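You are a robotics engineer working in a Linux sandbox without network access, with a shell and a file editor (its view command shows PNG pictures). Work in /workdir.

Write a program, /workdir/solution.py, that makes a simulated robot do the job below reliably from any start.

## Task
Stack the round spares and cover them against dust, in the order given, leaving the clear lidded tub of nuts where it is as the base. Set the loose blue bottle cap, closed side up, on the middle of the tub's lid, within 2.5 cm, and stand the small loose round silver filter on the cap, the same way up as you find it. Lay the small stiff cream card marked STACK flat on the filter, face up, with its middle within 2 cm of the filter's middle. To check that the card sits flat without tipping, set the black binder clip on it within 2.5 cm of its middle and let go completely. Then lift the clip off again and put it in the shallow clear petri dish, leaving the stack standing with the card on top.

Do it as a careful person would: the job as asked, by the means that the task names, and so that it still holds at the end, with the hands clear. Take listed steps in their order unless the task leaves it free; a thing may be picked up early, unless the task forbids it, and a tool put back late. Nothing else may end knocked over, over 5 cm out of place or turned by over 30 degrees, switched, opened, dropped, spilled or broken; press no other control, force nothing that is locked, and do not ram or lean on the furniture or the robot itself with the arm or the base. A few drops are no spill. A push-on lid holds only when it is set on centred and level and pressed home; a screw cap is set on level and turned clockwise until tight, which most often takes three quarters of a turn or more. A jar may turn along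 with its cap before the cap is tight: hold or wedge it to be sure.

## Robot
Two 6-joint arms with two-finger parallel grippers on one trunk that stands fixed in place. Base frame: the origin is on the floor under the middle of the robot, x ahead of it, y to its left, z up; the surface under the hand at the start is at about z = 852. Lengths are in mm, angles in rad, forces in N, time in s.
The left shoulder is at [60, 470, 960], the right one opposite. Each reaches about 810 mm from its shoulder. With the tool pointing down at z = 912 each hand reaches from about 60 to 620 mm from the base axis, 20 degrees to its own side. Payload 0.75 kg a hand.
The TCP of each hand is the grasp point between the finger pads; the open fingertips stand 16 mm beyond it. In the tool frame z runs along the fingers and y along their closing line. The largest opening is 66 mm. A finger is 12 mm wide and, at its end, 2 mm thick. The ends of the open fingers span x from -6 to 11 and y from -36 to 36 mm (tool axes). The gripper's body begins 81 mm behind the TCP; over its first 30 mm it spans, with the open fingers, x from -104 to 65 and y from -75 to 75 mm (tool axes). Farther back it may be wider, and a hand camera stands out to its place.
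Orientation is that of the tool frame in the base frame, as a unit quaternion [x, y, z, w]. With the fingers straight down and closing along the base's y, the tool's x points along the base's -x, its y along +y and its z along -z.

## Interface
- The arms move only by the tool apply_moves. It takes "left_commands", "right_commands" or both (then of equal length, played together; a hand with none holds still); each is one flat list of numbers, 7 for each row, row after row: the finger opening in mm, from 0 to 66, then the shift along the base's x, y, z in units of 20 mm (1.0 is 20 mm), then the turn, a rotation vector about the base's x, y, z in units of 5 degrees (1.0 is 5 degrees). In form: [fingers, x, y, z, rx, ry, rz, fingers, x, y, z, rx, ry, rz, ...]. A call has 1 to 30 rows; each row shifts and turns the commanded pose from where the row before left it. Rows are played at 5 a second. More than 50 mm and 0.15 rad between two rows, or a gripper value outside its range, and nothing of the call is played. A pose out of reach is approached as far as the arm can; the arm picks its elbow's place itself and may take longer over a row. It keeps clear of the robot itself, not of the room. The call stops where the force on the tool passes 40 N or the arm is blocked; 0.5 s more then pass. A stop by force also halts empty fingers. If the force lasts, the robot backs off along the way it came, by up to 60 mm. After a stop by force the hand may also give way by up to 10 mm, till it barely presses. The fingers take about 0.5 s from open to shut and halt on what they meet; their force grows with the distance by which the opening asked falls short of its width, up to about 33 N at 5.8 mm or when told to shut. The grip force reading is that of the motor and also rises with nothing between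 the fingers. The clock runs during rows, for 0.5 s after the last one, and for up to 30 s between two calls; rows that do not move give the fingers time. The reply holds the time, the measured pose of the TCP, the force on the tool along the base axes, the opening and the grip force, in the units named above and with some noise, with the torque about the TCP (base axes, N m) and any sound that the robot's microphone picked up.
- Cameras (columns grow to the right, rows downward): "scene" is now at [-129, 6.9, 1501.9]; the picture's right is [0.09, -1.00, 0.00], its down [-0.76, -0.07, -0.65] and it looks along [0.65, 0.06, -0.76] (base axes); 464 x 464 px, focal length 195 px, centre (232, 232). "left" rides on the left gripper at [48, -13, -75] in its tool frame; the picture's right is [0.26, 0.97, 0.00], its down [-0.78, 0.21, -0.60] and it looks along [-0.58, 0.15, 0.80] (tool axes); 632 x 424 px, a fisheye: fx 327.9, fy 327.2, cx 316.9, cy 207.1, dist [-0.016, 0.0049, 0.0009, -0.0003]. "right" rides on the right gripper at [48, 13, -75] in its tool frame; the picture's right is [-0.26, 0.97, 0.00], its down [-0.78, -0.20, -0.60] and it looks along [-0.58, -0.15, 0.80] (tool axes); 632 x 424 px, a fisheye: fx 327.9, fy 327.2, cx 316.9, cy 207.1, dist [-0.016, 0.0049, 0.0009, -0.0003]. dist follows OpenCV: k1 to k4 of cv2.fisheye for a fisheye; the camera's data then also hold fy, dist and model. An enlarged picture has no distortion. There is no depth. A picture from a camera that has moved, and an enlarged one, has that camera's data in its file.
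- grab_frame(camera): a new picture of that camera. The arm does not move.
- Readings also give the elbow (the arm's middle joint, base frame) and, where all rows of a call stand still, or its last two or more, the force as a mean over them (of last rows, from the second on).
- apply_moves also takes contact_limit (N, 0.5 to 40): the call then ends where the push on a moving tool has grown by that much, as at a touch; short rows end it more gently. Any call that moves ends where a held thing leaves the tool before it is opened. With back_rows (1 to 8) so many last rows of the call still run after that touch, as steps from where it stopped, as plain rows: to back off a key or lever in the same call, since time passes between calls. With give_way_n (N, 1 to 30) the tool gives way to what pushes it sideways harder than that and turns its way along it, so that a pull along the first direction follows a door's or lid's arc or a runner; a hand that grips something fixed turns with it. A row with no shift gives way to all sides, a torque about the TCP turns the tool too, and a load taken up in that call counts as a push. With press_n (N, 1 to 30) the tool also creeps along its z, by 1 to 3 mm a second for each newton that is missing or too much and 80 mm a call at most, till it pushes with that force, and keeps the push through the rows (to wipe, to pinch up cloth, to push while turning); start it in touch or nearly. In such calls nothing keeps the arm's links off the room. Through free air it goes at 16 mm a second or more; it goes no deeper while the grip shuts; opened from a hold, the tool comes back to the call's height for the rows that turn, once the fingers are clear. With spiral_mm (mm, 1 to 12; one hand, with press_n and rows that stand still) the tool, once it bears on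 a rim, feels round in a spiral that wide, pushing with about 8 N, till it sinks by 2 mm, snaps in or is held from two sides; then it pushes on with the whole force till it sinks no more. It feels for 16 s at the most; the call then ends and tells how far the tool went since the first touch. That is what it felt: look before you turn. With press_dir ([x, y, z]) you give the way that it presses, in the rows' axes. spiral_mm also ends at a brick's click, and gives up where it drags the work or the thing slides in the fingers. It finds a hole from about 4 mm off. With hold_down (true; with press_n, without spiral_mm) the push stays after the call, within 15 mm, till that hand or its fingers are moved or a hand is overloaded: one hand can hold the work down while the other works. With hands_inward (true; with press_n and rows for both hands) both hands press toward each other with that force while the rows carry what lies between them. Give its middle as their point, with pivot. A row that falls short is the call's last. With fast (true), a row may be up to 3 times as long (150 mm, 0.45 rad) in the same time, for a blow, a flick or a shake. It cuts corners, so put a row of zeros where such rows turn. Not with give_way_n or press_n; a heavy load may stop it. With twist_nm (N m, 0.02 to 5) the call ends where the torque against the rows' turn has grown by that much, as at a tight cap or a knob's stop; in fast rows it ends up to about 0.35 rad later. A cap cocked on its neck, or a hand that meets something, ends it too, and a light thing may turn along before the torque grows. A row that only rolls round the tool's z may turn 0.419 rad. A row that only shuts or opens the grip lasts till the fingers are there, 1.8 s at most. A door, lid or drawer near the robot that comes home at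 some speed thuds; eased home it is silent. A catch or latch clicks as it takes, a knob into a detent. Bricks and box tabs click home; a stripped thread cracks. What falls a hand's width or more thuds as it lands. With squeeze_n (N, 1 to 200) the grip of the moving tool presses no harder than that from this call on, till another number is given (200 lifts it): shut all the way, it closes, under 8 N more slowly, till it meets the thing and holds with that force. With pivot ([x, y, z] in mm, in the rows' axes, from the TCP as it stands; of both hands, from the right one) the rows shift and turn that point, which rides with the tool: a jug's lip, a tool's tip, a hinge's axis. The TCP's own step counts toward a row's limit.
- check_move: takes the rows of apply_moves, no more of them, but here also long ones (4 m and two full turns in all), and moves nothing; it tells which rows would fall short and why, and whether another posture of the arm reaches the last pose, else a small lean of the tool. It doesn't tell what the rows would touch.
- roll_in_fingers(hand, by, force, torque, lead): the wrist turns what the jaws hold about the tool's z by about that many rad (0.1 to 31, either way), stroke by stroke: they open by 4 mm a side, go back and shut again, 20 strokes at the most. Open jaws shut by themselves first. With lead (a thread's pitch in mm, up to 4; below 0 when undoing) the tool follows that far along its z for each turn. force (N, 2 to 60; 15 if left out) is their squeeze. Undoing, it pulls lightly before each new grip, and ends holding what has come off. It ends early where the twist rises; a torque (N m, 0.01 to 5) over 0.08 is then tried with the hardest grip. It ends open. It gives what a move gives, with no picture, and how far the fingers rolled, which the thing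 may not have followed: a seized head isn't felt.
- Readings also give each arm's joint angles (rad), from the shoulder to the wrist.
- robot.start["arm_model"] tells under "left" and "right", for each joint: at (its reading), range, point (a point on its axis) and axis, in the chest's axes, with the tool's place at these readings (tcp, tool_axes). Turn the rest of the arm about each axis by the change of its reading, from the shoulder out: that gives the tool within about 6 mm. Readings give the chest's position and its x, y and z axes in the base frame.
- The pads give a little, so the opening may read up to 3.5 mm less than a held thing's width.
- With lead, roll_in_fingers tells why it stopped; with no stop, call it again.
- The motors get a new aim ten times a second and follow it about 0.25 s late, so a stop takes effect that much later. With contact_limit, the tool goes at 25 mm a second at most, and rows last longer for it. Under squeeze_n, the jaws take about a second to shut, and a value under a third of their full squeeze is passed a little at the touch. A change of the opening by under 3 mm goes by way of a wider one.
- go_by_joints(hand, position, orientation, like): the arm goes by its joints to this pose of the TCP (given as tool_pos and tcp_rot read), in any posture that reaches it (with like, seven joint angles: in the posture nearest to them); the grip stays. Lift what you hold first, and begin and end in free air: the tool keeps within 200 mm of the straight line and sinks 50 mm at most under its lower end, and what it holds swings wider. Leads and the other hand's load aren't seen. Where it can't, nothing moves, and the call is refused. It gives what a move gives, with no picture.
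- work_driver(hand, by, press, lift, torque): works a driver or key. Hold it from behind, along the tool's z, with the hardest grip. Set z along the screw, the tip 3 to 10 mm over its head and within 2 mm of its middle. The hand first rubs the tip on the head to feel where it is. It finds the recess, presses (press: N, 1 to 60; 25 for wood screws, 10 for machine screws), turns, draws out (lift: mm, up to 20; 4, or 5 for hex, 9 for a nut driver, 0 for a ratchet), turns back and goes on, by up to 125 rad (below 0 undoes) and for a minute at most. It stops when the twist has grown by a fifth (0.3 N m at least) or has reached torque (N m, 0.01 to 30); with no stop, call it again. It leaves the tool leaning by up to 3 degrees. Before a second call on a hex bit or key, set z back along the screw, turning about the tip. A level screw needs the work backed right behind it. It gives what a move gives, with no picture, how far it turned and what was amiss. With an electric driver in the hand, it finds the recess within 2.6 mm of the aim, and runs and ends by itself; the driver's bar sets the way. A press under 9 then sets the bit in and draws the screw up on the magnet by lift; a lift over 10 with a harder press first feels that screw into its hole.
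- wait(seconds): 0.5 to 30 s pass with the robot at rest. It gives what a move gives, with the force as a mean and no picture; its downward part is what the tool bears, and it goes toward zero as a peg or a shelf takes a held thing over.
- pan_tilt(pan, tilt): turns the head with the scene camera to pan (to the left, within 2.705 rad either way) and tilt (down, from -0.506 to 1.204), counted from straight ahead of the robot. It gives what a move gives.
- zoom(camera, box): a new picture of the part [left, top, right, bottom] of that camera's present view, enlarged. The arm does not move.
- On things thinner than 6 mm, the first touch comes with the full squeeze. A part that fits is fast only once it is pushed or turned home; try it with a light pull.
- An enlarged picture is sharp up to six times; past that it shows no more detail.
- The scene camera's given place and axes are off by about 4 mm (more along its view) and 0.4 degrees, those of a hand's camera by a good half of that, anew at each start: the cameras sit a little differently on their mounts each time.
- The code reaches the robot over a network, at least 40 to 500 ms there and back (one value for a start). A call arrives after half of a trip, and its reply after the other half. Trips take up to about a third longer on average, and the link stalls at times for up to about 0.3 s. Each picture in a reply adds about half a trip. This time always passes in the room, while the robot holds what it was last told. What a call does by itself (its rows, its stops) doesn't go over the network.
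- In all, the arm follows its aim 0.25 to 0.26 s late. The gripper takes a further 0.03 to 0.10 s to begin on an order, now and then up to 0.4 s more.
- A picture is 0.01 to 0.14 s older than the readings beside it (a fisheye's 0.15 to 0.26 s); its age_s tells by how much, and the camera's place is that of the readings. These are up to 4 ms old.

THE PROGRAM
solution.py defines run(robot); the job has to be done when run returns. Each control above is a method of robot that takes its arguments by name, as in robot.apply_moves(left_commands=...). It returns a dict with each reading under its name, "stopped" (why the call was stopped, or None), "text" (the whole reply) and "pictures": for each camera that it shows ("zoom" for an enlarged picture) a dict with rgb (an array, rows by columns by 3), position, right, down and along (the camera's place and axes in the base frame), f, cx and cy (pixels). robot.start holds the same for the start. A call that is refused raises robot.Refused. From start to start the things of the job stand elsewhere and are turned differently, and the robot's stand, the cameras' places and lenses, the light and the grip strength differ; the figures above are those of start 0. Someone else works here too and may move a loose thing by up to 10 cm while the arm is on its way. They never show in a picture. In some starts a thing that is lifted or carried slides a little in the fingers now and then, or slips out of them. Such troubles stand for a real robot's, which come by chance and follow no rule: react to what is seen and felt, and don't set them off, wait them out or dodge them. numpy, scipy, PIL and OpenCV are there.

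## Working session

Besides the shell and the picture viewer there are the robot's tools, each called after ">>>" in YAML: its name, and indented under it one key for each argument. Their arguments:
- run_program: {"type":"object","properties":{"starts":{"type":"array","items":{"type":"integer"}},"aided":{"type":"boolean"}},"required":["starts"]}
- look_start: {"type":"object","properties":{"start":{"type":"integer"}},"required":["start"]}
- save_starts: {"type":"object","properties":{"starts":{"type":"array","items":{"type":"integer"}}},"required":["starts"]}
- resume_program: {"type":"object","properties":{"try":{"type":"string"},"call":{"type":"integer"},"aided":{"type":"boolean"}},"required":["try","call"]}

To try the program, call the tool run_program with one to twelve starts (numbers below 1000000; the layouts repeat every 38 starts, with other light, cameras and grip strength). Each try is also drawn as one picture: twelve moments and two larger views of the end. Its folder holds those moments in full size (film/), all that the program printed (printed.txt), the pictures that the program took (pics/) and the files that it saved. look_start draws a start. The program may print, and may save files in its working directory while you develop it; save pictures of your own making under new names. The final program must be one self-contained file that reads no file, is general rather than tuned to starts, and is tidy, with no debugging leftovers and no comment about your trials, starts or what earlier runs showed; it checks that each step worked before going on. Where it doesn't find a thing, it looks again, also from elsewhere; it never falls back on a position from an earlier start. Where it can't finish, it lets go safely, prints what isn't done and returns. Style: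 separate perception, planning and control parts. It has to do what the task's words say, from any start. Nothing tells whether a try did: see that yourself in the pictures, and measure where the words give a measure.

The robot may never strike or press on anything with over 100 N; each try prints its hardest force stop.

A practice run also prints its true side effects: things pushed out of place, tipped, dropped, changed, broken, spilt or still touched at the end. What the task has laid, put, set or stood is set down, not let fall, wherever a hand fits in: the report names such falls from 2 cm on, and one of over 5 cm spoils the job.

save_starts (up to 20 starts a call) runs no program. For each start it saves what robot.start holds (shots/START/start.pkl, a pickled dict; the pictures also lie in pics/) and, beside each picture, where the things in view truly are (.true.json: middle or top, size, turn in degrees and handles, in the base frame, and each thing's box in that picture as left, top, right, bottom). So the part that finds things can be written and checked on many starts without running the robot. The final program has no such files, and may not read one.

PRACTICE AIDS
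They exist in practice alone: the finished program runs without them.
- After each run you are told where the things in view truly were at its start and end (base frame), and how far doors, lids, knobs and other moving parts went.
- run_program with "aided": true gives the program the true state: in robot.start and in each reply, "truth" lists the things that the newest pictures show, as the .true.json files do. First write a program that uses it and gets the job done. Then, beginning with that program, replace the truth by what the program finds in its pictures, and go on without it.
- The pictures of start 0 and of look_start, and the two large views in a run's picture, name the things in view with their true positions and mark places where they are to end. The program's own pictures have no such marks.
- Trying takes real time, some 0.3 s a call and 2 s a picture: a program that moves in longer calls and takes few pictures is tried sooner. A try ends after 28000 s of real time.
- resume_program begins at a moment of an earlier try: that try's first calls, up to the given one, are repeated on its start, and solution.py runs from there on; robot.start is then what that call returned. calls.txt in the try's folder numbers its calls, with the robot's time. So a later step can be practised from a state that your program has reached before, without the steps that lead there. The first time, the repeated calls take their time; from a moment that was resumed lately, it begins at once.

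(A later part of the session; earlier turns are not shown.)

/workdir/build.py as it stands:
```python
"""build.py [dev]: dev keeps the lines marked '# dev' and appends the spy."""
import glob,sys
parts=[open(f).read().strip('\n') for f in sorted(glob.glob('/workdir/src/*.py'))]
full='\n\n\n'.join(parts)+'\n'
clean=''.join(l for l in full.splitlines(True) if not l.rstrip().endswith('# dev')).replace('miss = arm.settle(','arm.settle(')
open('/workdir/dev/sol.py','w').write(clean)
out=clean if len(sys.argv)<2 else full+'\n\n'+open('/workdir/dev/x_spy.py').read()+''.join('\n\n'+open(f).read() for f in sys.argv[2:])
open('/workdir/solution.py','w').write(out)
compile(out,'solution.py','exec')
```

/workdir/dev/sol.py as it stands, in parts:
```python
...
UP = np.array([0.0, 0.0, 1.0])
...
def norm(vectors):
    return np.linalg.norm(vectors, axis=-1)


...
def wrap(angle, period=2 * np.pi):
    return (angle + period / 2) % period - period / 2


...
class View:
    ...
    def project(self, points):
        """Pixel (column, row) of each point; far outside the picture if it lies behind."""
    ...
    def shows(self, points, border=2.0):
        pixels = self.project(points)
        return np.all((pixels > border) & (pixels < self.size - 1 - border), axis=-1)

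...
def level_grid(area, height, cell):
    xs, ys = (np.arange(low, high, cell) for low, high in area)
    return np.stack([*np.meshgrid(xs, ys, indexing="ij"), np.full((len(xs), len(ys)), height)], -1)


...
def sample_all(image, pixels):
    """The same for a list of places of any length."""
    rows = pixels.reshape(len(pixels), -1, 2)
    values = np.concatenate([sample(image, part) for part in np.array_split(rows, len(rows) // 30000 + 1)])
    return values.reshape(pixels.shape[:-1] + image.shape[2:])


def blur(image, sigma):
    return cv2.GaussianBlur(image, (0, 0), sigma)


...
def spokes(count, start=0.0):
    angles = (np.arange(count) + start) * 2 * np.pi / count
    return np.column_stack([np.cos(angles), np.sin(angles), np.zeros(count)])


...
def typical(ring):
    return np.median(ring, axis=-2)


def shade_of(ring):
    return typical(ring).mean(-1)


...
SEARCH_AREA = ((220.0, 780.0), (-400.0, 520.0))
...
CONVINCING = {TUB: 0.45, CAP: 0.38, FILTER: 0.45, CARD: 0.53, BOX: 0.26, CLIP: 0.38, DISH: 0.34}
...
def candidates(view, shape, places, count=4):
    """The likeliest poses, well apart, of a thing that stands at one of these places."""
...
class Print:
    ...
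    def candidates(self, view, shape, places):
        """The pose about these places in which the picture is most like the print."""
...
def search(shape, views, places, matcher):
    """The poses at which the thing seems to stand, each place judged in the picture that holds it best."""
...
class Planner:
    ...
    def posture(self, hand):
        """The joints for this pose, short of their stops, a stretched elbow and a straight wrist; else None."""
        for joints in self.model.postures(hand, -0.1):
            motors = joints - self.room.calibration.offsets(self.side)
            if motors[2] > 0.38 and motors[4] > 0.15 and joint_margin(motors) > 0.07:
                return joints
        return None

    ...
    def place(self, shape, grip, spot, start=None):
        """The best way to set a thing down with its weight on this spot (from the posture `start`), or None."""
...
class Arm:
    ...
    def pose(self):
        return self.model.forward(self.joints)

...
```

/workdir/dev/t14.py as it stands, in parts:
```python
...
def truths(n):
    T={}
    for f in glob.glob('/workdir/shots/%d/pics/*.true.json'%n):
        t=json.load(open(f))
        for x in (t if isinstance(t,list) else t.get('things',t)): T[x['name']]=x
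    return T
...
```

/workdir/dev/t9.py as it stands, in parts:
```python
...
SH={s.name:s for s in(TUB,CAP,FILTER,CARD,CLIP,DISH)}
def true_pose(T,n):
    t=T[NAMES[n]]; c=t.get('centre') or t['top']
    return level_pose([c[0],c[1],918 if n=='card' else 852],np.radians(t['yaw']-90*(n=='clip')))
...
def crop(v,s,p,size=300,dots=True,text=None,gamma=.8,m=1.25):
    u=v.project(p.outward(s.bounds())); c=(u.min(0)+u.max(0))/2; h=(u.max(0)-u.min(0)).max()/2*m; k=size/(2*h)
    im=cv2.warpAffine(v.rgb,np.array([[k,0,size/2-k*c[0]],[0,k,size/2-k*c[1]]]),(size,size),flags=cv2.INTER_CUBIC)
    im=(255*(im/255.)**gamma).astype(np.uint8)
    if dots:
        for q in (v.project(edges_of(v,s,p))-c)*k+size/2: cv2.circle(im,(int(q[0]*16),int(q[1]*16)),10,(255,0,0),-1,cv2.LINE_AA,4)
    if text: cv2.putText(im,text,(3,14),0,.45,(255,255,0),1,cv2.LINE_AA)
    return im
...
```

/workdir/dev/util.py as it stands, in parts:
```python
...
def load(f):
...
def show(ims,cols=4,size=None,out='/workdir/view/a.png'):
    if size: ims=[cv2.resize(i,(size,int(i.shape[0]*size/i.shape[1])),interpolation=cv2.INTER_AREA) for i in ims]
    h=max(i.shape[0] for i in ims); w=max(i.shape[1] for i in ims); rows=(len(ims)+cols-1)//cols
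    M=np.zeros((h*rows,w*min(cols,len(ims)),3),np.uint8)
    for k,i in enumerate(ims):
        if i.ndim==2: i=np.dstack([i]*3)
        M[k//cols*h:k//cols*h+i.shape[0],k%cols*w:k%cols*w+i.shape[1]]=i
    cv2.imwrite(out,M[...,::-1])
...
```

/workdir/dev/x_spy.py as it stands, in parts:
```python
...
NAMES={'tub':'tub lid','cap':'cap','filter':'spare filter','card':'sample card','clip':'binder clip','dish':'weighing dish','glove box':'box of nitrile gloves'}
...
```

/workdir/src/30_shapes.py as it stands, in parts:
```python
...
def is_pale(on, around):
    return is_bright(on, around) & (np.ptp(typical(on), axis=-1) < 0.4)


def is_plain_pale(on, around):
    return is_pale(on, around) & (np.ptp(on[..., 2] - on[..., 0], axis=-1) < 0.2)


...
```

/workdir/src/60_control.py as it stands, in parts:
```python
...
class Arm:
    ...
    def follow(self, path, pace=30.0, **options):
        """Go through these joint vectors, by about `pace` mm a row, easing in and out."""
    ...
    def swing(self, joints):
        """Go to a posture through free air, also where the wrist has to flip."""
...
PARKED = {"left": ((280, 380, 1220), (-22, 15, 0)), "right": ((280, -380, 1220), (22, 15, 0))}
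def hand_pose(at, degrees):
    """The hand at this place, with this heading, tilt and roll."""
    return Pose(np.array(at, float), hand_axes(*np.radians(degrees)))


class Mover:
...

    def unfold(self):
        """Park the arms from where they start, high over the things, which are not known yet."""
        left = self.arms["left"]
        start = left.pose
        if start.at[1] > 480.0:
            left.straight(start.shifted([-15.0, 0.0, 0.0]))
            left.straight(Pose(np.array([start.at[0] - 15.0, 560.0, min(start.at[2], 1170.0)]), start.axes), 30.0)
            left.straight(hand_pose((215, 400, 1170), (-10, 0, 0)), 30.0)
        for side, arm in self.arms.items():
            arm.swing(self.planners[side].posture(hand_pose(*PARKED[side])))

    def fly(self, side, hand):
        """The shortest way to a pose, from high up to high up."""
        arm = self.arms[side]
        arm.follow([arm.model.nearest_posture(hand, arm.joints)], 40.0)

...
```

View /workdir/view/a.png

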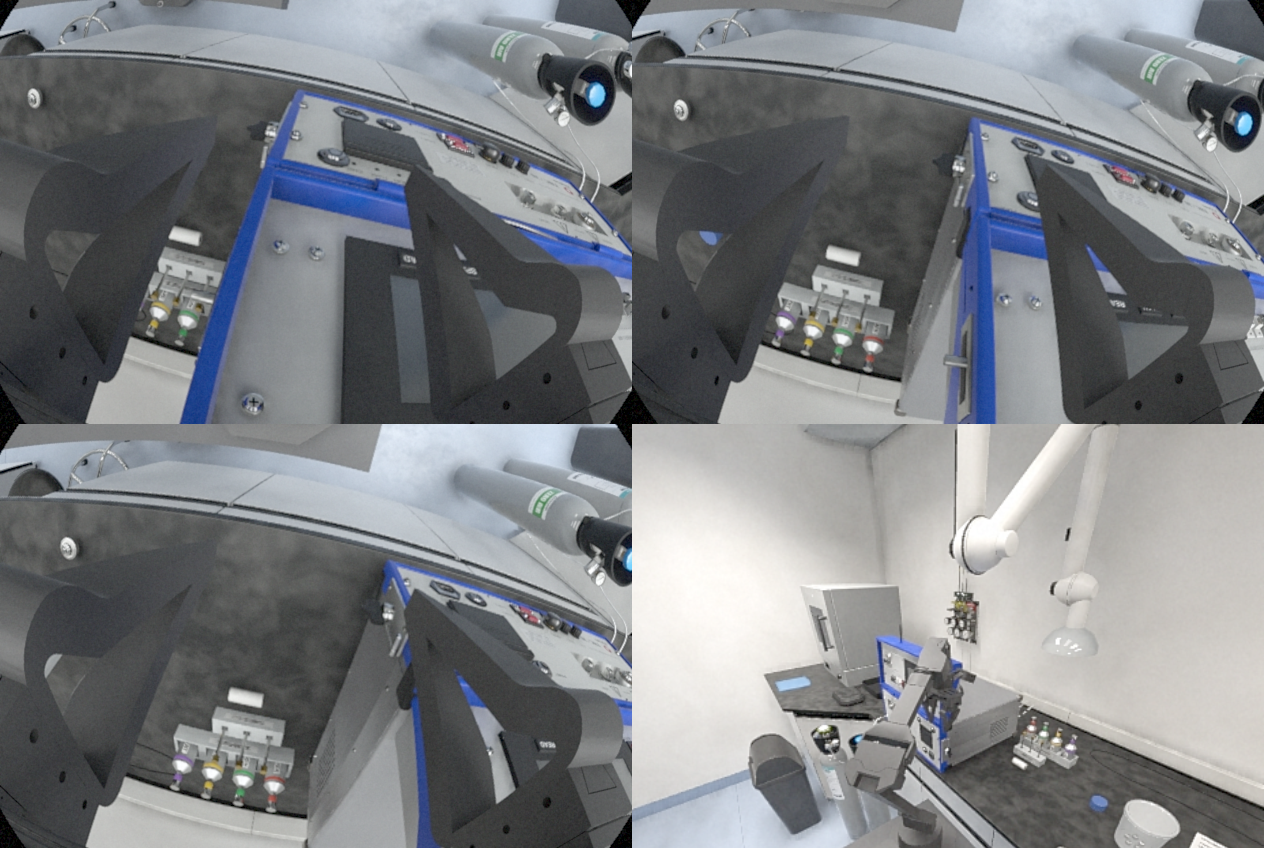

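```bash
cd /workdir && python3 - <<'E'
p='src/60_control.py'; s=open(p).read()
a=s.index('    def unfold(self):'); b=s.index('    def fly(')
s=s[:a]+'''    def unfold(self):
        """Park the arms before anything is known: each leans back from what is in front of it, and then turns."""
        for side, arm in self.arms.items():
            parked = self.planners[side].posture(hand_pose(*PARKED[side]))
            back = arm.joints - [0.0, 0.25, 0.0, 0.0, 0.0, 0.0]
            arm.follow([back], 20.0)
            arm.follow([np.r_[parked[0], back[1:]]], 40.0)
            arm.swing(parked)

'''+s[b:]
open(p,'w').write(s)
E
python3 build.py dev; cd dev; cat t9.py | head -40; cat > t41.py <<'E'
from util import *
ims=[]
for run,k in (('025_start56',(3,4)),('025_start57',(6,))):
    d=load('/workdir/runs/%s/views.pkl'%run)
    for i in k: ims.append(d['survey'][i].rgb)
d=load('/workdir/runs/025_start59/views.pkl'); ims.append(d['survey'][6].rgb)
print([i.shape for i in ims]); show(ims,2)
E
python3 t41.py
```

```text
from util import *
NAMES={'tub':'tub lid','cap':'cap','filter':'spare filter','card':'sample card','clip':'binder clip','dish':'weighing dish'}
SH={s.name:s for s in(TUB,CAP,FILTER,CARD,CLIP,DISH)}
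def true_pose(T,n):
    t=T[NAMES[n]]; c=t.get('centre') or t['top']
    return level_pose([c[0],c[1],918 if n=='card' else 852],np.radians(t['yaw']-90*(n=='clip')))
def edges_of(v,s,p): return p.outward(s.edges[s.seen(p.inward(v.pose.at)),:3])
def crop(v,s,p,size=300,dots=True,text=None,gamma=.8,m=1.25):
    u=v.project(p.outward(s.bounds())); c=(u.min(0)+u.max(0))/2; h=(u.max(0)-u.min(0)).max()/2*m; k=size/(2*h)
    im=cv2.warpAffine(v.rgb,np.array([[k,0,size/2-k*c[0]],[0,k,size/2-k*c[1]]]),(size,size),flags=cv2.INTER_CUBIC)
    im=(255*(im/255.)**gamma).astype(np.uint8)
    if dots:
        for q in (v.project(edges_of(v,s,p))-c)*k+size/2: cv2.circle(im,(int(q[0]*16),int(q[1]*16)),10,(255,0,0),-1,cv2.LINE_AA,4)
    if text: cv2.putText(im,text,(3,14),0,.45,(255,255,0),1,cv2.LINE_AA)
    return im
if __name__=='__main__':
  n=sys.argv[1]; s=SH[n]; ims=[]
  for run in sorted(glob.glob('../runs/009_start*')):
    d=load(run+'/survey.pkl'); cal=calib(d); tp=true_pose(d['truth'],n); t0=time.time(); F=[]
    step={'tub':5,'card':5,'dish':3}.get(n,2.5)
    G=level_grid(((220,780),(-400,520)),tp.at[2],step).reshape(-1,3)
    for v in d['tiles']:
        v=cal.corrected(v); F+=[(q,p,v) for q,p in candidates(v,s,G,step)]
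    F.sort(key=lambda f:-f[0]); good=[f for f in F if norm(f[1].at-tp.at)<12]; bad=[f for f in F if norm(f[1].at-tp.at)>=12]
    print(run[-7:],'t %.1f'%(time.time()-t0),'true',[('%.2f'%q,(p.at-tp.at)[:2].round(1).tolist(),int(np.degrees(wrap(p.yaw-tp.yaw,s.symmetry))) if s.symmetry else '') for q,p,v in good[:2]],'false',[('%.2f'%q,p.at[:2].round().tolist()) for q,p,v in bad[:2]])
    for L in(good,bad):
        ims.append(crop(L[0][2],s,L[0][1],250,text='%s %.2f'%(run[-7:],L[0][0])) if L else np.zeros((250,250,3),np.uint8))
  show(ims,6)
[(464, 464, 3), (464, 464, 3), (464, 464, 3), (464, 464, 3)]
```

View /workdir/view/a.png

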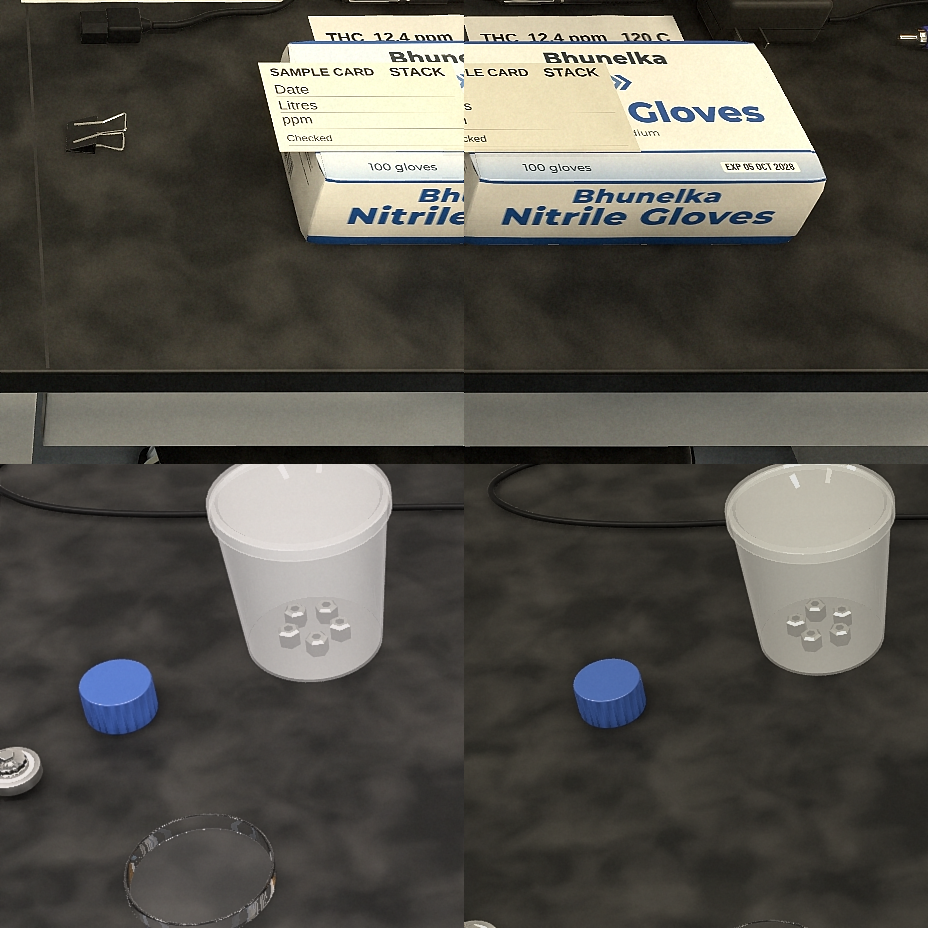

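```bash
cd /workdir/dev && cat > t42.py <<'E'
from t14 import *
import re
def surveys():
    seen={}
    for f in sorted(glob.glob('/workdir/runs/*/views.pkl'),reverse=True):
        n=int(re.search(r'start(\d+)',f).group(1))
        if n in seen: continue
        try: d=load(f)
        except Exception as e: continue
        if not isinstance(d,dict) or not d.get('survey'): continue
        T={}
        same=[m for m in map(int,os.listdir('/workdir/shots')) if m%38==n%38]
        for m in same: T.update(truths(m))
        if n%38==7: T['binder clip']={'centre':[581,-223,858],'yaw':0}
        if not all(v in T for v in NAMES.values()): continue
        seen[n]=1
        yield n,d['survey'],T,d['errors'][36]+852
if __name__=='__main__':
    S=list(surveys()); pickle.dump(S,open('surveys.pkl','wb')); print(len(S),sorted(s[0] for s in S))
E
python3 t42.py; cat > t43.py <<'E'
from t14 import *
S=pickle.load(open('surveys.pkl','rb'))
def rings(view,shape,place):
    image = np.log(view.rgb.astype(np.float32) + 4.0); shade = image.mean(-1)
    bench = np.median(image[np.abs(shade - np.percentile(shade, 25)) < 0.15], axis=0)
    scale = view.focal[0] / norm(place - view.pose.at)
    image = blur(image - bench, max(1.0, 2.0 * scale))
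    middle = place[None] + min(shape.height, shape.edges[:, 2].max()) * UP
    return [sample_all(image, view.project(middle[:, None] + radius * spokes(count)))[0] for radius, count in ((0.42 * shape.radius, 11), (1.5 * shape.radius + 5.0, 5))], view.shows(middle, 0.5 * shape.radius * scale)[0]
for name,s in SH.items():
    rows=[]
    for n,tiles,T,b in S:
        p=true_pose(T,name).at+[-5,0,0]; mid=p+s.height/2*UP
        v=min(tiles,key=lambda v:np.abs(v.project(mid)-v.size/2).max())
        (on,ar),shown=rings(v,s,p); t=typical(on)
        rows.append([n,shown,s.colours(on[None],ar[None])[0],shade_of(on),np.ptp(t),np.ptp(on[:,2]-on[:,0]),shade_of(on)-shade_of(ar),t[2]-t[1],t[1]-t[0],shade_of(ar)])
    R=np.array(rows,float); print(name,'notshown',R[R[:,1]==0,0],'colourfail',R[R[:,2]==0,0]); print('   shade ptp var contrast b-g g-r around: min',R[:,3:].min(0),'max',R[:,3:].max(0))
E
python3 t43.py
```

```text
53 [0, 1, 2, 3, 4, 5, 6, 7, 8, 9, 10, 11, 12, 13, 14, 16, 17, 18, 19, 20, 21, 23, 25, 26, 27, 28, 29, 30, 31, 33, 34, 35, 37, 38, 39, 40, 41, 42, 43, 44, 45, 46, 47, 48, 49, 50, 51, 52, 53, 54, 56, 57, 59]
tub notshown [57.] colourfail []
   shade ptp var contrast b-g g-r around: min [ 1.22  0.02  0.    1.14  0.01 -0.01 -0.15] max [1.49 0.09 0.02 1.46 0.06 0.04 0.18]
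cap notshown [] colourfail []
   shade ptp var contrast b-g g-r around: min [ 0.76  0.84  0.    0.71  0.5   0.32 -0.02] max [0.86 0.91 0.77 0.85 0.57 0.35 0.1 ]
filter notshown [] colourfail []
   shade ptp var contrast b-g g-r around: min [ 0.74  0.    0.02  0.64 -0.01 -0.03 -0.14] max [1.2  0.08 0.25 1.31 0.06 0.02 0.25]
card notshown [] colourfail [56. 31. 19.]
   shade ptp var contrast b-g g-r around: min [ 1.6   0.    0.01  0.51 -0.06 -0.05 -0.13] max [2.   0.09 0.24 1.91 0.04 0.05 1.22]
clip notshown [] colourfail [31.]
   shade ptp var contrast b-g g-r around: min [-0.34  0.    0.02 -1.32 -0.08 -0.07 -0.17] max [1.4  0.16 0.47 0.82 0.06 0.02 1.6 ]
dish notshown [] colourfail []
   shade ptp var contrast b-g g-r around: min [ 0.21  0.    0.01  0.08 -0.01 -0.02 -0.17] max [0.4  0.03 0.03 0.55 0.02 0.02 0.19]
```

```bash
cd /workdir && python3 - <<'E'
p='src/30_shapes.py'; s=open(p).read()
s=s.replace('''    return is_pale(on, around) & (np.ptp(on[..., 2] - on[..., 0], axis=-1) < 0.2)''','''    return is_pale(on, around) & (np.ptp(np.percentile(on[..., 2] - on[..., 0], (15, 85), axis=-1), axis=0) < 0.2)''')
s=s.replace("view.shows(middle, 0.5 * shape.radius * scale)","view.shows(middle)")
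open(p,'w').write(s)
E
python3 build.py dev; cd dev; cat > t44.py <<'E'
from t14 import *
from multiprocessing import Pool
S=pickle.load(open('surveys.pkl','rb'))
def one(a):
    name,k=a; s=SH[name]; n,tiles,T,b=S[k]; tp=true_pose(T,name)
    G=level_grid(SEARCH_AREA,b+66*(name=='card'),s.step).reshape(-1,3)
    F=sorted(search(s,tiles,G,candidates),key=lambda f:-f.quality)
    ok=lambda f: norm((f.pose.at-tp.at)[:2])<14 and (not s.symmetry or abs(wrap(f.pose.yaw-tp.yaw,s.symmetry))<.3)
    good=[f for f in F if ok(f)]; bad=[f for f in F if not ok(f)]
    return n,good[0].quality if good else 0,bad[0].quality if bad else 0,(bad[0].pose.at-tp.at)[:2].round().tolist() if bad else None
if __name__=='__main__':
  with Pool(2) as P:
    for name in sys.argv[1:] or SH:
        t0=time.time(); R=P.map(one,[(name,k) for k in range(len(S))])
        print(name,'thr',CONVINCING[SH[name]],'%.0fs'%(time.time()-t0),'\n  lowest true',[(n,round(float(g),2)) for n,g,_,_ in sorted(R,key=lambda r:r[1])[:6]],'\n  highest false',[(n,round(float(f),2),round(float(g),2),w) for n,g,f,w in sorted(R,key=lambda r:-r[2])[:5]],flush=True)
E
OMP_NUM_THREADS=1 python3 t44.py
```

```text
tub thr 0.45 14s 
  lowest true [(57, 0.57), (56, 0.62), (27, 0.62), (3, 0.63), (10, 0.63), (54, 0.64)] 
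  highest false [(40, 0.35, 0.65, [-15.0, 1.0]), (47, 0.33, 0.68, [-13.0, -11.0]), (26, 0.31, 0.69, [-15.0, -1.0]), (6, 0.3, 0.71, [-18.0, -6.0]), (44, 0.29, 0.66, [-15.0, 2.0])]
cap thr 0.38 14s 
  lowest true [(25, 0.42), (38, 0.77), (12, 0.77), (44, 0.79), (7, 0.8), (31, 0.8)] 
  highest false [(35, 0.31, 0.83, [-19.0, -10.0]), (11, 0.31, 0.84, [-32.0, -13.0]), (57, 0.31, 0.81, [-24.0, -7.0]), (39, 0.31, 0.85, [-29.0, -8.0]), (27, 0.31, 0.84, [-27.0, -10.0])]
filter thr 0.45 24s 
  lowest true [(37, 0.71), (20, 0.72), (14, 0.72), (50, 0.74), (21, 0.74), (1, 0.74)] 
  highest false [(43, 0.38, 0.77, [301.0, 128.0]), (50, 0.38, 0.74, [454.0, 342.0]), (48, 0.37, 0.75, [308.0, 358.0]), (52, 0.37, 0.76, [452.0, 221.0]), (16, 0.37, 0.75, [336.0, 201.0])]
card thr 0.53 58s 
  lowest true [(28, 0.53), (31, 0.56), (50, 0.58), (38, 0.58), (12, 0.58), (54, 0.59)] 
  highest false [(56, 0.6, 0.68, [187.0, 87.0]), (50, 0.52, 0.58, [192.0, 87.0]), (37, 0.52, 0.64, [202.0, 88.0]), (34, 0.5, 0.71, [23.0, 3.0]), (30, 0.49, 0.74, [17.0, 1.0])]
clip thr 0.38 160s 
  lowest true [(45, 0.0), (7, 0.0), (31, 0.2), (21, 0.27), (19, 0.36), (5, 0.38)] 
  highest false [(5, 0.34, 0.38, [249.0, 634.0]), (35, 0.34, 0.62, [343.0, 325.0]), (38, 0.33, 0.64, [1.0, -1.0]), (50, 0.32, 0.53, [167.0, 587.0]), (6, 0.32, 0.48, [189.0, 632.0])]
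dish thr 0.34 25s 
  lowest true [(44, 0.35), (21, 0.4), (7, 0.42), (17, 0.44), (19, 0.45), (40, 0.45)] 
  highest false [(6, 0.33, 0.49, [-18.0, -4.0]), (41, 0.33, 0.55, [-14.0, -2.0]), (46, 0.33, 0.51, [-157.0, -224.0]), (50, 0.3, 0.52, [352.0, 501.0]), (3, 0.3, 0.49, [-15.0, -2.0])]
```

```bash
cd /workdir/dev && cat > t45.py <<'E'
from t14 import *
S={s[0]:s for s in pickle.load(open('surveys.pkl','rb'))}
name=sys.argv[1]; s=SH[name]; ims=[]
for a in sys.argv[2:]:
    n,tiles,T,b=S[int(a[:-1])]; tp=true_pose(T,name); F=[]
    G=level_grid(SEARCH_AREA,b+66*(name=='card'),s.step).reshape(-1,3)
    F=sorted(search(s,tiles,G,lambda v,s,p:[(f,v) for f in candidates(v,s,p)]),key=lambda f:-f[0].quality)
    ok=lambda f: norm((f.pose.at-tp.at)[:2])<14 and (not s.symmetry or abs(wrap(f.pose.yaw-tp.yaw,s.symmetry))<.3)
    f,v=[x for x in F if ok(x[0])==(a[-1]=='t')][0]
    ims.append(crop(v,s,f.pose,330,text='%s %.2f'%(a,f.quality),gamma=1,m=1.0))
show(ims,4)
E
python3 t45.py card 28t 31t 50t 38t 12t 54t 56t 56f 50f 37f 34f 30f
```

```text
(no output)
```

View /workdir/view/a.png

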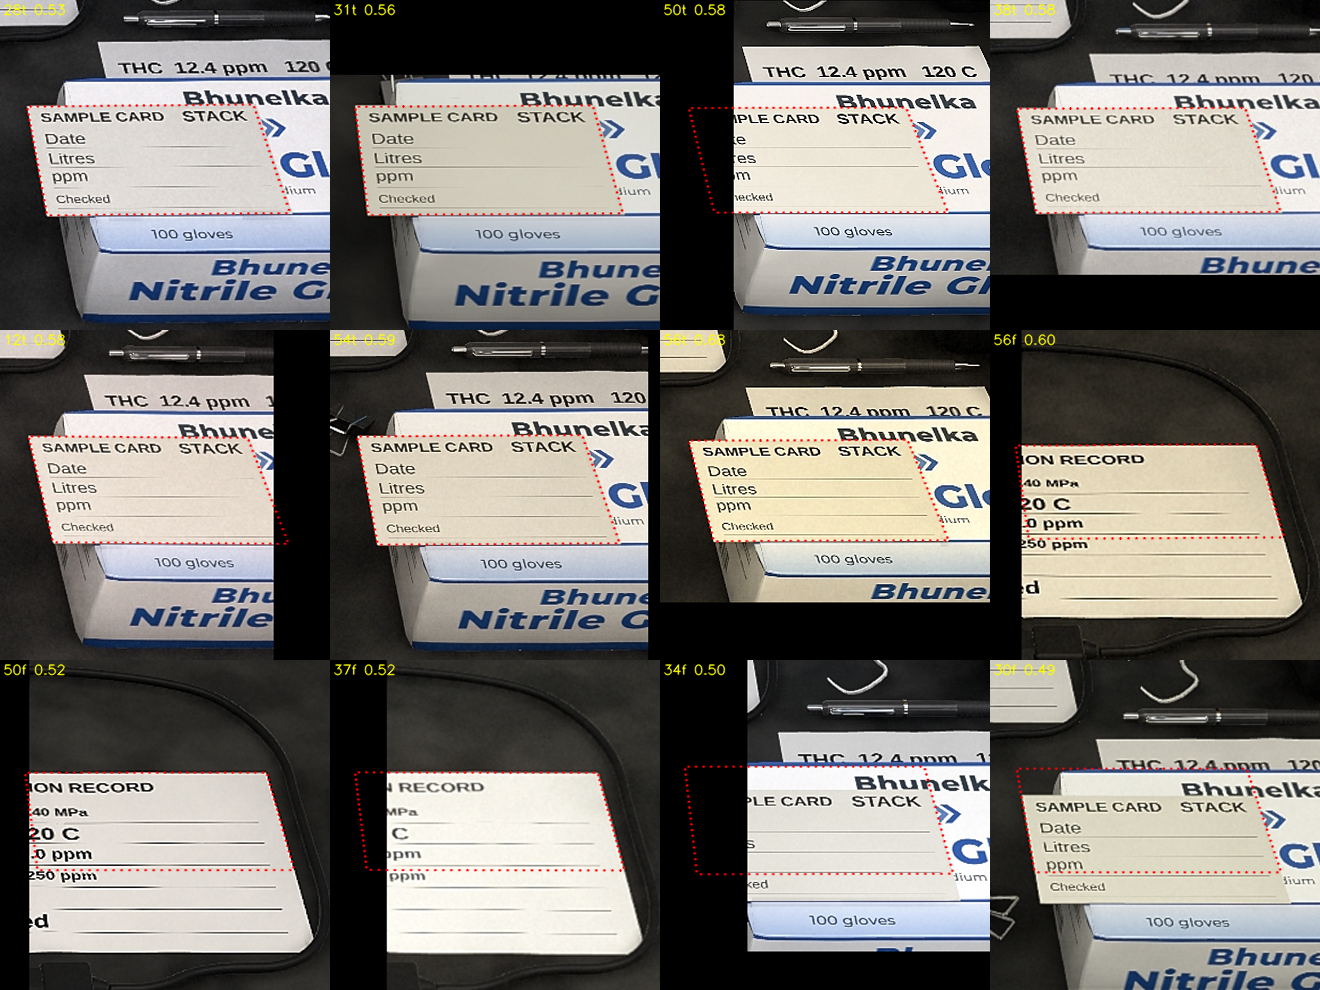

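```bash
cd /workdir && for f in runs/02[025]*/log.txt runs/016*/log.txt; do echo $(grep -m1 "search card scene" $f | sed 's/.*scene \[(\([0-9.]*\).*/\1/') $(grep -m1 "scene card" $f | awk '{print $6}') $(grep -m1 "search glove box" $f | sed 's/.*scene \[(\([0-9.]*\).*/\1/') $(basename $(dirname $f)); done | sort -n | head -16; cat src/20_calibration.py | sed -n 100,201p
```

```text
0.48 025_start56
0.54 0.57 0.45 020_start28
0.56 0.57 0.46 020_start31
0.58 0.68 0.44 022_start38
0.59 0.74 0.4 025_start54
0.60 016_start4
0.61 0.73 0.47 022_start44
0.62 0.78 0.35 025_start26
0.62 0.81 0.41 025_start50
0.64 0.85 0.42 020_start37
0.65 0.69 0.43 022_start46
0.65 0.80 0.41 022_start41
0.66 0.84 0.37 025_start59
0.67 0.78 0.38 022_start48
0.67 0.79 0.37 025_start48
0.68 0.83 0.33 022_start43


class Calibration:
    """Joint offsets, camera mounts, arm bases and bench height that make all cameras agree."""

    ARM_SPREAD = np.r_[0.03, 0.015, 0.015, 0.06, 0.06, 0.06, [2.5] * 3, [0.004] * 3, 15.0, 15.0, 3.0]
    SPREAD = np.r_[ARM_SPREAD, ARM_SPREAD, [5.0] * 3, [0.007] * 3, 1.0]
    PART = {"left": slice(0, 15), "right": slice(15, 30), "scene": slice(30, 36)}

    def __init__(self, mounts):
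        self.mounts = mounts
        self.errors = np.zeros(len(self.SPREAD))
        self.scene_pose = None
        self.reference = None
        self.sightings = {}
        self.matched = np.zeros(BENCH_GRID.shape[:2], np.float32)

    def set_map(self, tiles):
        self.scene_pose = tiles[0].pose
        self.reference = bench_map(tiles)

    @property
    def bench(self):
        return BENCH_Z + self.errors[-1]

    def offsets(self, side):
        return self.errors[self.PART[side]][:6]

    def kinematics(self, side):
        return replace(NOMINAL[side], shoulder=NOMINAL[side].shoulder + self.errors[self.PART[side]][12:])

    def hand(self, view):
        return self.kinematics(view.camera).forward(view.motors + self.offsets(view.camera))

    def corrected(self, view):
        view = replace(view, pose=self._camera(view.camera, view.motors, self.errors))
        return view if view.camera == "scene" else view.behind(finger_parts(self.hand(view), view.opening), 0.015)

    def learn(self, view, reaches):
        """Match a hand camera's picture to the map, ever more narrowly; tell if that worked."""
        before = self.errors
        for reach in reaches:
            sighting = self._sight(self.corrected(view), reach)
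            if sighting is None:
                self.sightings.pop(view, None)
                self.errors = before
                return False
            self.sightings[view] = sighting
            self._solve()
        return True

    def bare_spots(self):
        """Spots round which the cameras have seen the bench's own pattern and nothing on it."""
        bare = cv2.boxFilter(self.matched, -1, (25, 25), normalize=False) >= 21
        return self._spots(unit(self.scene_pose.inward(BENCH_GRID[::15, ::15][bare[::15, ::15]])), self.errors)

    def misfit(self, side):
        """The angle by which this hand's pictures typically still disagree with the map."""
        misses = [norm(self._miss(view, self.errors)) for view in self.sightings if view.camera == side]
        return np.median(np.concatenate(misses)) if misses else np.inf

    def _camera(self, camera, motors, errors):
        part = errors[self.PART[camera]]
        if camera == "scene":
            return self.scene_pose.nudged(part)
        hand = NOMINAL[camera].forward(motors + part[:6]).shifted(part[12:])
        return hand @ self.mounts[camera].nudged(part[6:12])

    def _spots(self, scene_rays, errors):
        scene = self._camera("scene", None, errors)
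        return meet_level(scene.at, scene_rays @ scene.axes.T, BENCH_Z + errors[-1])

    def _sight(self, view, reach):
        """Rays of the hand camera and of the scene camera to the same spots, in their own axes."""
        def scene_rays(cells):
            spots = BENCH_GRID[0, 0] + CELL * np.concatenate([cells, 0 * cells[..., :1]], -1)
            return unit(self.scene_pose.inward(spots))

        grid = self._spots(unit(self.scene_pose.inward(BENCH_GRID)), self.errors)
        pairs = match_patterns(*bench_pattern(view, grid), self.reference, reach)
        if pairs is None:
            return None
        if reach < 5:
            self.matched[tuple(pairs[:, :2].astype(int).T)] = 1.0
        pairs = pairs[np.linspace(0, len(pairs) - 1, min(len(pairs), 120)).astype(int)].astype(float)
        own = unit(view.pose.inward(self._spots(scene_rays(pairs[:, :2]), self.errors)))
        return own, scene_rays(pairs[:, 2:])

    def _miss(self, view, errors):
        own, scene_rays = self.sightings[view]
        camera = self._camera(view.camera, view.motors, errors)
        return unit(camera.inward(self._spots(scene_rays, errors))) - own

    def _solve(self):
        def misses(scaled):
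            errors = scaled * self.SPREAD
            rays = np.concatenate([self._miss(view, errors) for view in self.sightings])
            rays = rays / (1 + (norm(rays)[:, None] / 0.004) ** 2) ** 0.25
            return np.r_[rays.ravel() / 0.004, scaled]

        self.errors = least_squares(misses, self.errors / self.SPREAD, method="lm",
                                    xtol=1e-4, ftol=1e-5).x * self.SPREAD
```

```bash
cd /workdir && for f in runs/*/log.txt; do if grep -q "lost what it held" $f; then echo "== $f"; grep -B4 -A1 "MISHAP.*lost what it held" $f | grep -v "force\|place " | cut -c1-125 ; fi; done 2>/dev/null | tail -70; ls -d runs/0{12,13,14,15,16,20,22,25}_* | wc -l
```

```text
== runs/016_start2/log.txt
[195 t406 v62] eased [-0.08 -0.92  1.25]
[197 t409 v62] dipped [-2.61  2.54 -0.11]
[198 t410 v62] width 25.60
[200 t415 v62] MISHAP the left hand has lost what it held
[201 t415 v63] TRUE mishap ('clip', ([437.0, 48.0, 1029.0], -138.0, 0, [1022.0, 1035.0])) ('card', ([436.0, 45.0, 1023.0], -6
== runs/016_start5/log.txt
[167 t338 v42] held card 0.56 [ 9.88 14.46  0.07] [-8.73 -3.96  2.36] 0.00
[169 t344 v43] close cap 0.46 [-2.17 -0.41  0.73] 0.00
[170 t344 v44] held card 0.14 [-0.34  0.35 -0.24] [ 0.34  1.09 -0.15] 0.00
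[170 t344 v44] MISHAP the left hand has lost what it held
[171 t344 v45] TRUE mishap ('card', ([382.0, -232.0, 918.0], -91.0, 0, [918.0, 918.0])) ('filter', ([540.0, 128.0, 1011.0], 3
== runs/020_start18/log.txt
[211 t389 v66] close dish 0.50 [ 3.12 -1.09 -1.51] 0.00
[212 t389 v67] held clip 0.55 [ 0.03 -1.84 -3.07] [-0.54  1.66 -0.39] 25.40
[213 t392 v67] MISHAP the left hand has lost what it held
[214 t392 v68] TRUE mishap ('clip', ([323.0, 21.0, 862.0], -12.0, 0, [856.0, 868.0])) ('card', ([551.0, 76.0, 1023.0], -76.0,
== runs/020_start5/log.txt
[182 t354 v52] eased [-1.66  0.45 -0.98]
[184 t358 v52] dipped [-1.64  3.33 -0.99]
[185 t359 v52] width 25.40
[187 t364 v52] MISHAP the left hand has lost what it held
[188 t364 v53] TRUE mishap ('clip', ([546.0, 125.0, 1029.0], 35.0, 0, [1022.0, 1035.0])) ('card', ([537.0, 128.0, 1023.0], -6
== runs/025_start52/log.txt
[84 t159 v17] TRUE lifted ('filter', ([316.0, 266.0, 911.0], 43.0, 5, [898.0, 924.0])) ('cap', ([587.0, 134.0, 987.0], -76.0,
[85 t159 v18] held filter 0.60 [0.48 0.58 0.9 ] [ 1.29 -1.13 -0.89] 35.60
[86 t162 v18] MISHAP the left hand has lost what it held
[87 t162 v19] TRUE mishap ('filter', ([323.0, 156.0, 866.0], -25.0, 163, [848.0, 884.0])) ('cap', ([587.0, 134.0, 987.0], -76
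77
```

```bash
cd /workdir/dev && cat looks.py; python3 looks.py 025_start52 15 16 18 19 21 22
```

```text
from t9 import *
SH['glove box']=BOX
d=load('/workdir/runs/'+sys.argv[1]+'/views.pkl'); L=d['looks']; idx=[int(a) for a in sys.argv[2:]] or range(len(L)); ims=[]
for i in idx:
    l=L[i]; v=l['view']; s=SH[l['shape']]
    im=draw(v,dots=[edges_of(v,s,l['pose'])],gamma=.8)
    if v.hidden is not None: cv2.drawContours(im,cv2.findContours(v.hidden.astype(np.uint8),0,1)[0],-1,(0,255,0),1)
    im=cv2.resize(im,(380,380),interpolation=cv2.INTER_AREA); cv2.putText(im,'%d %s %s'%(i,v.camera,s.name),(3,14),0,.5,(255,255,0),1,cv2.LINE_AA); ims.append(im)
show(ims,4)
```

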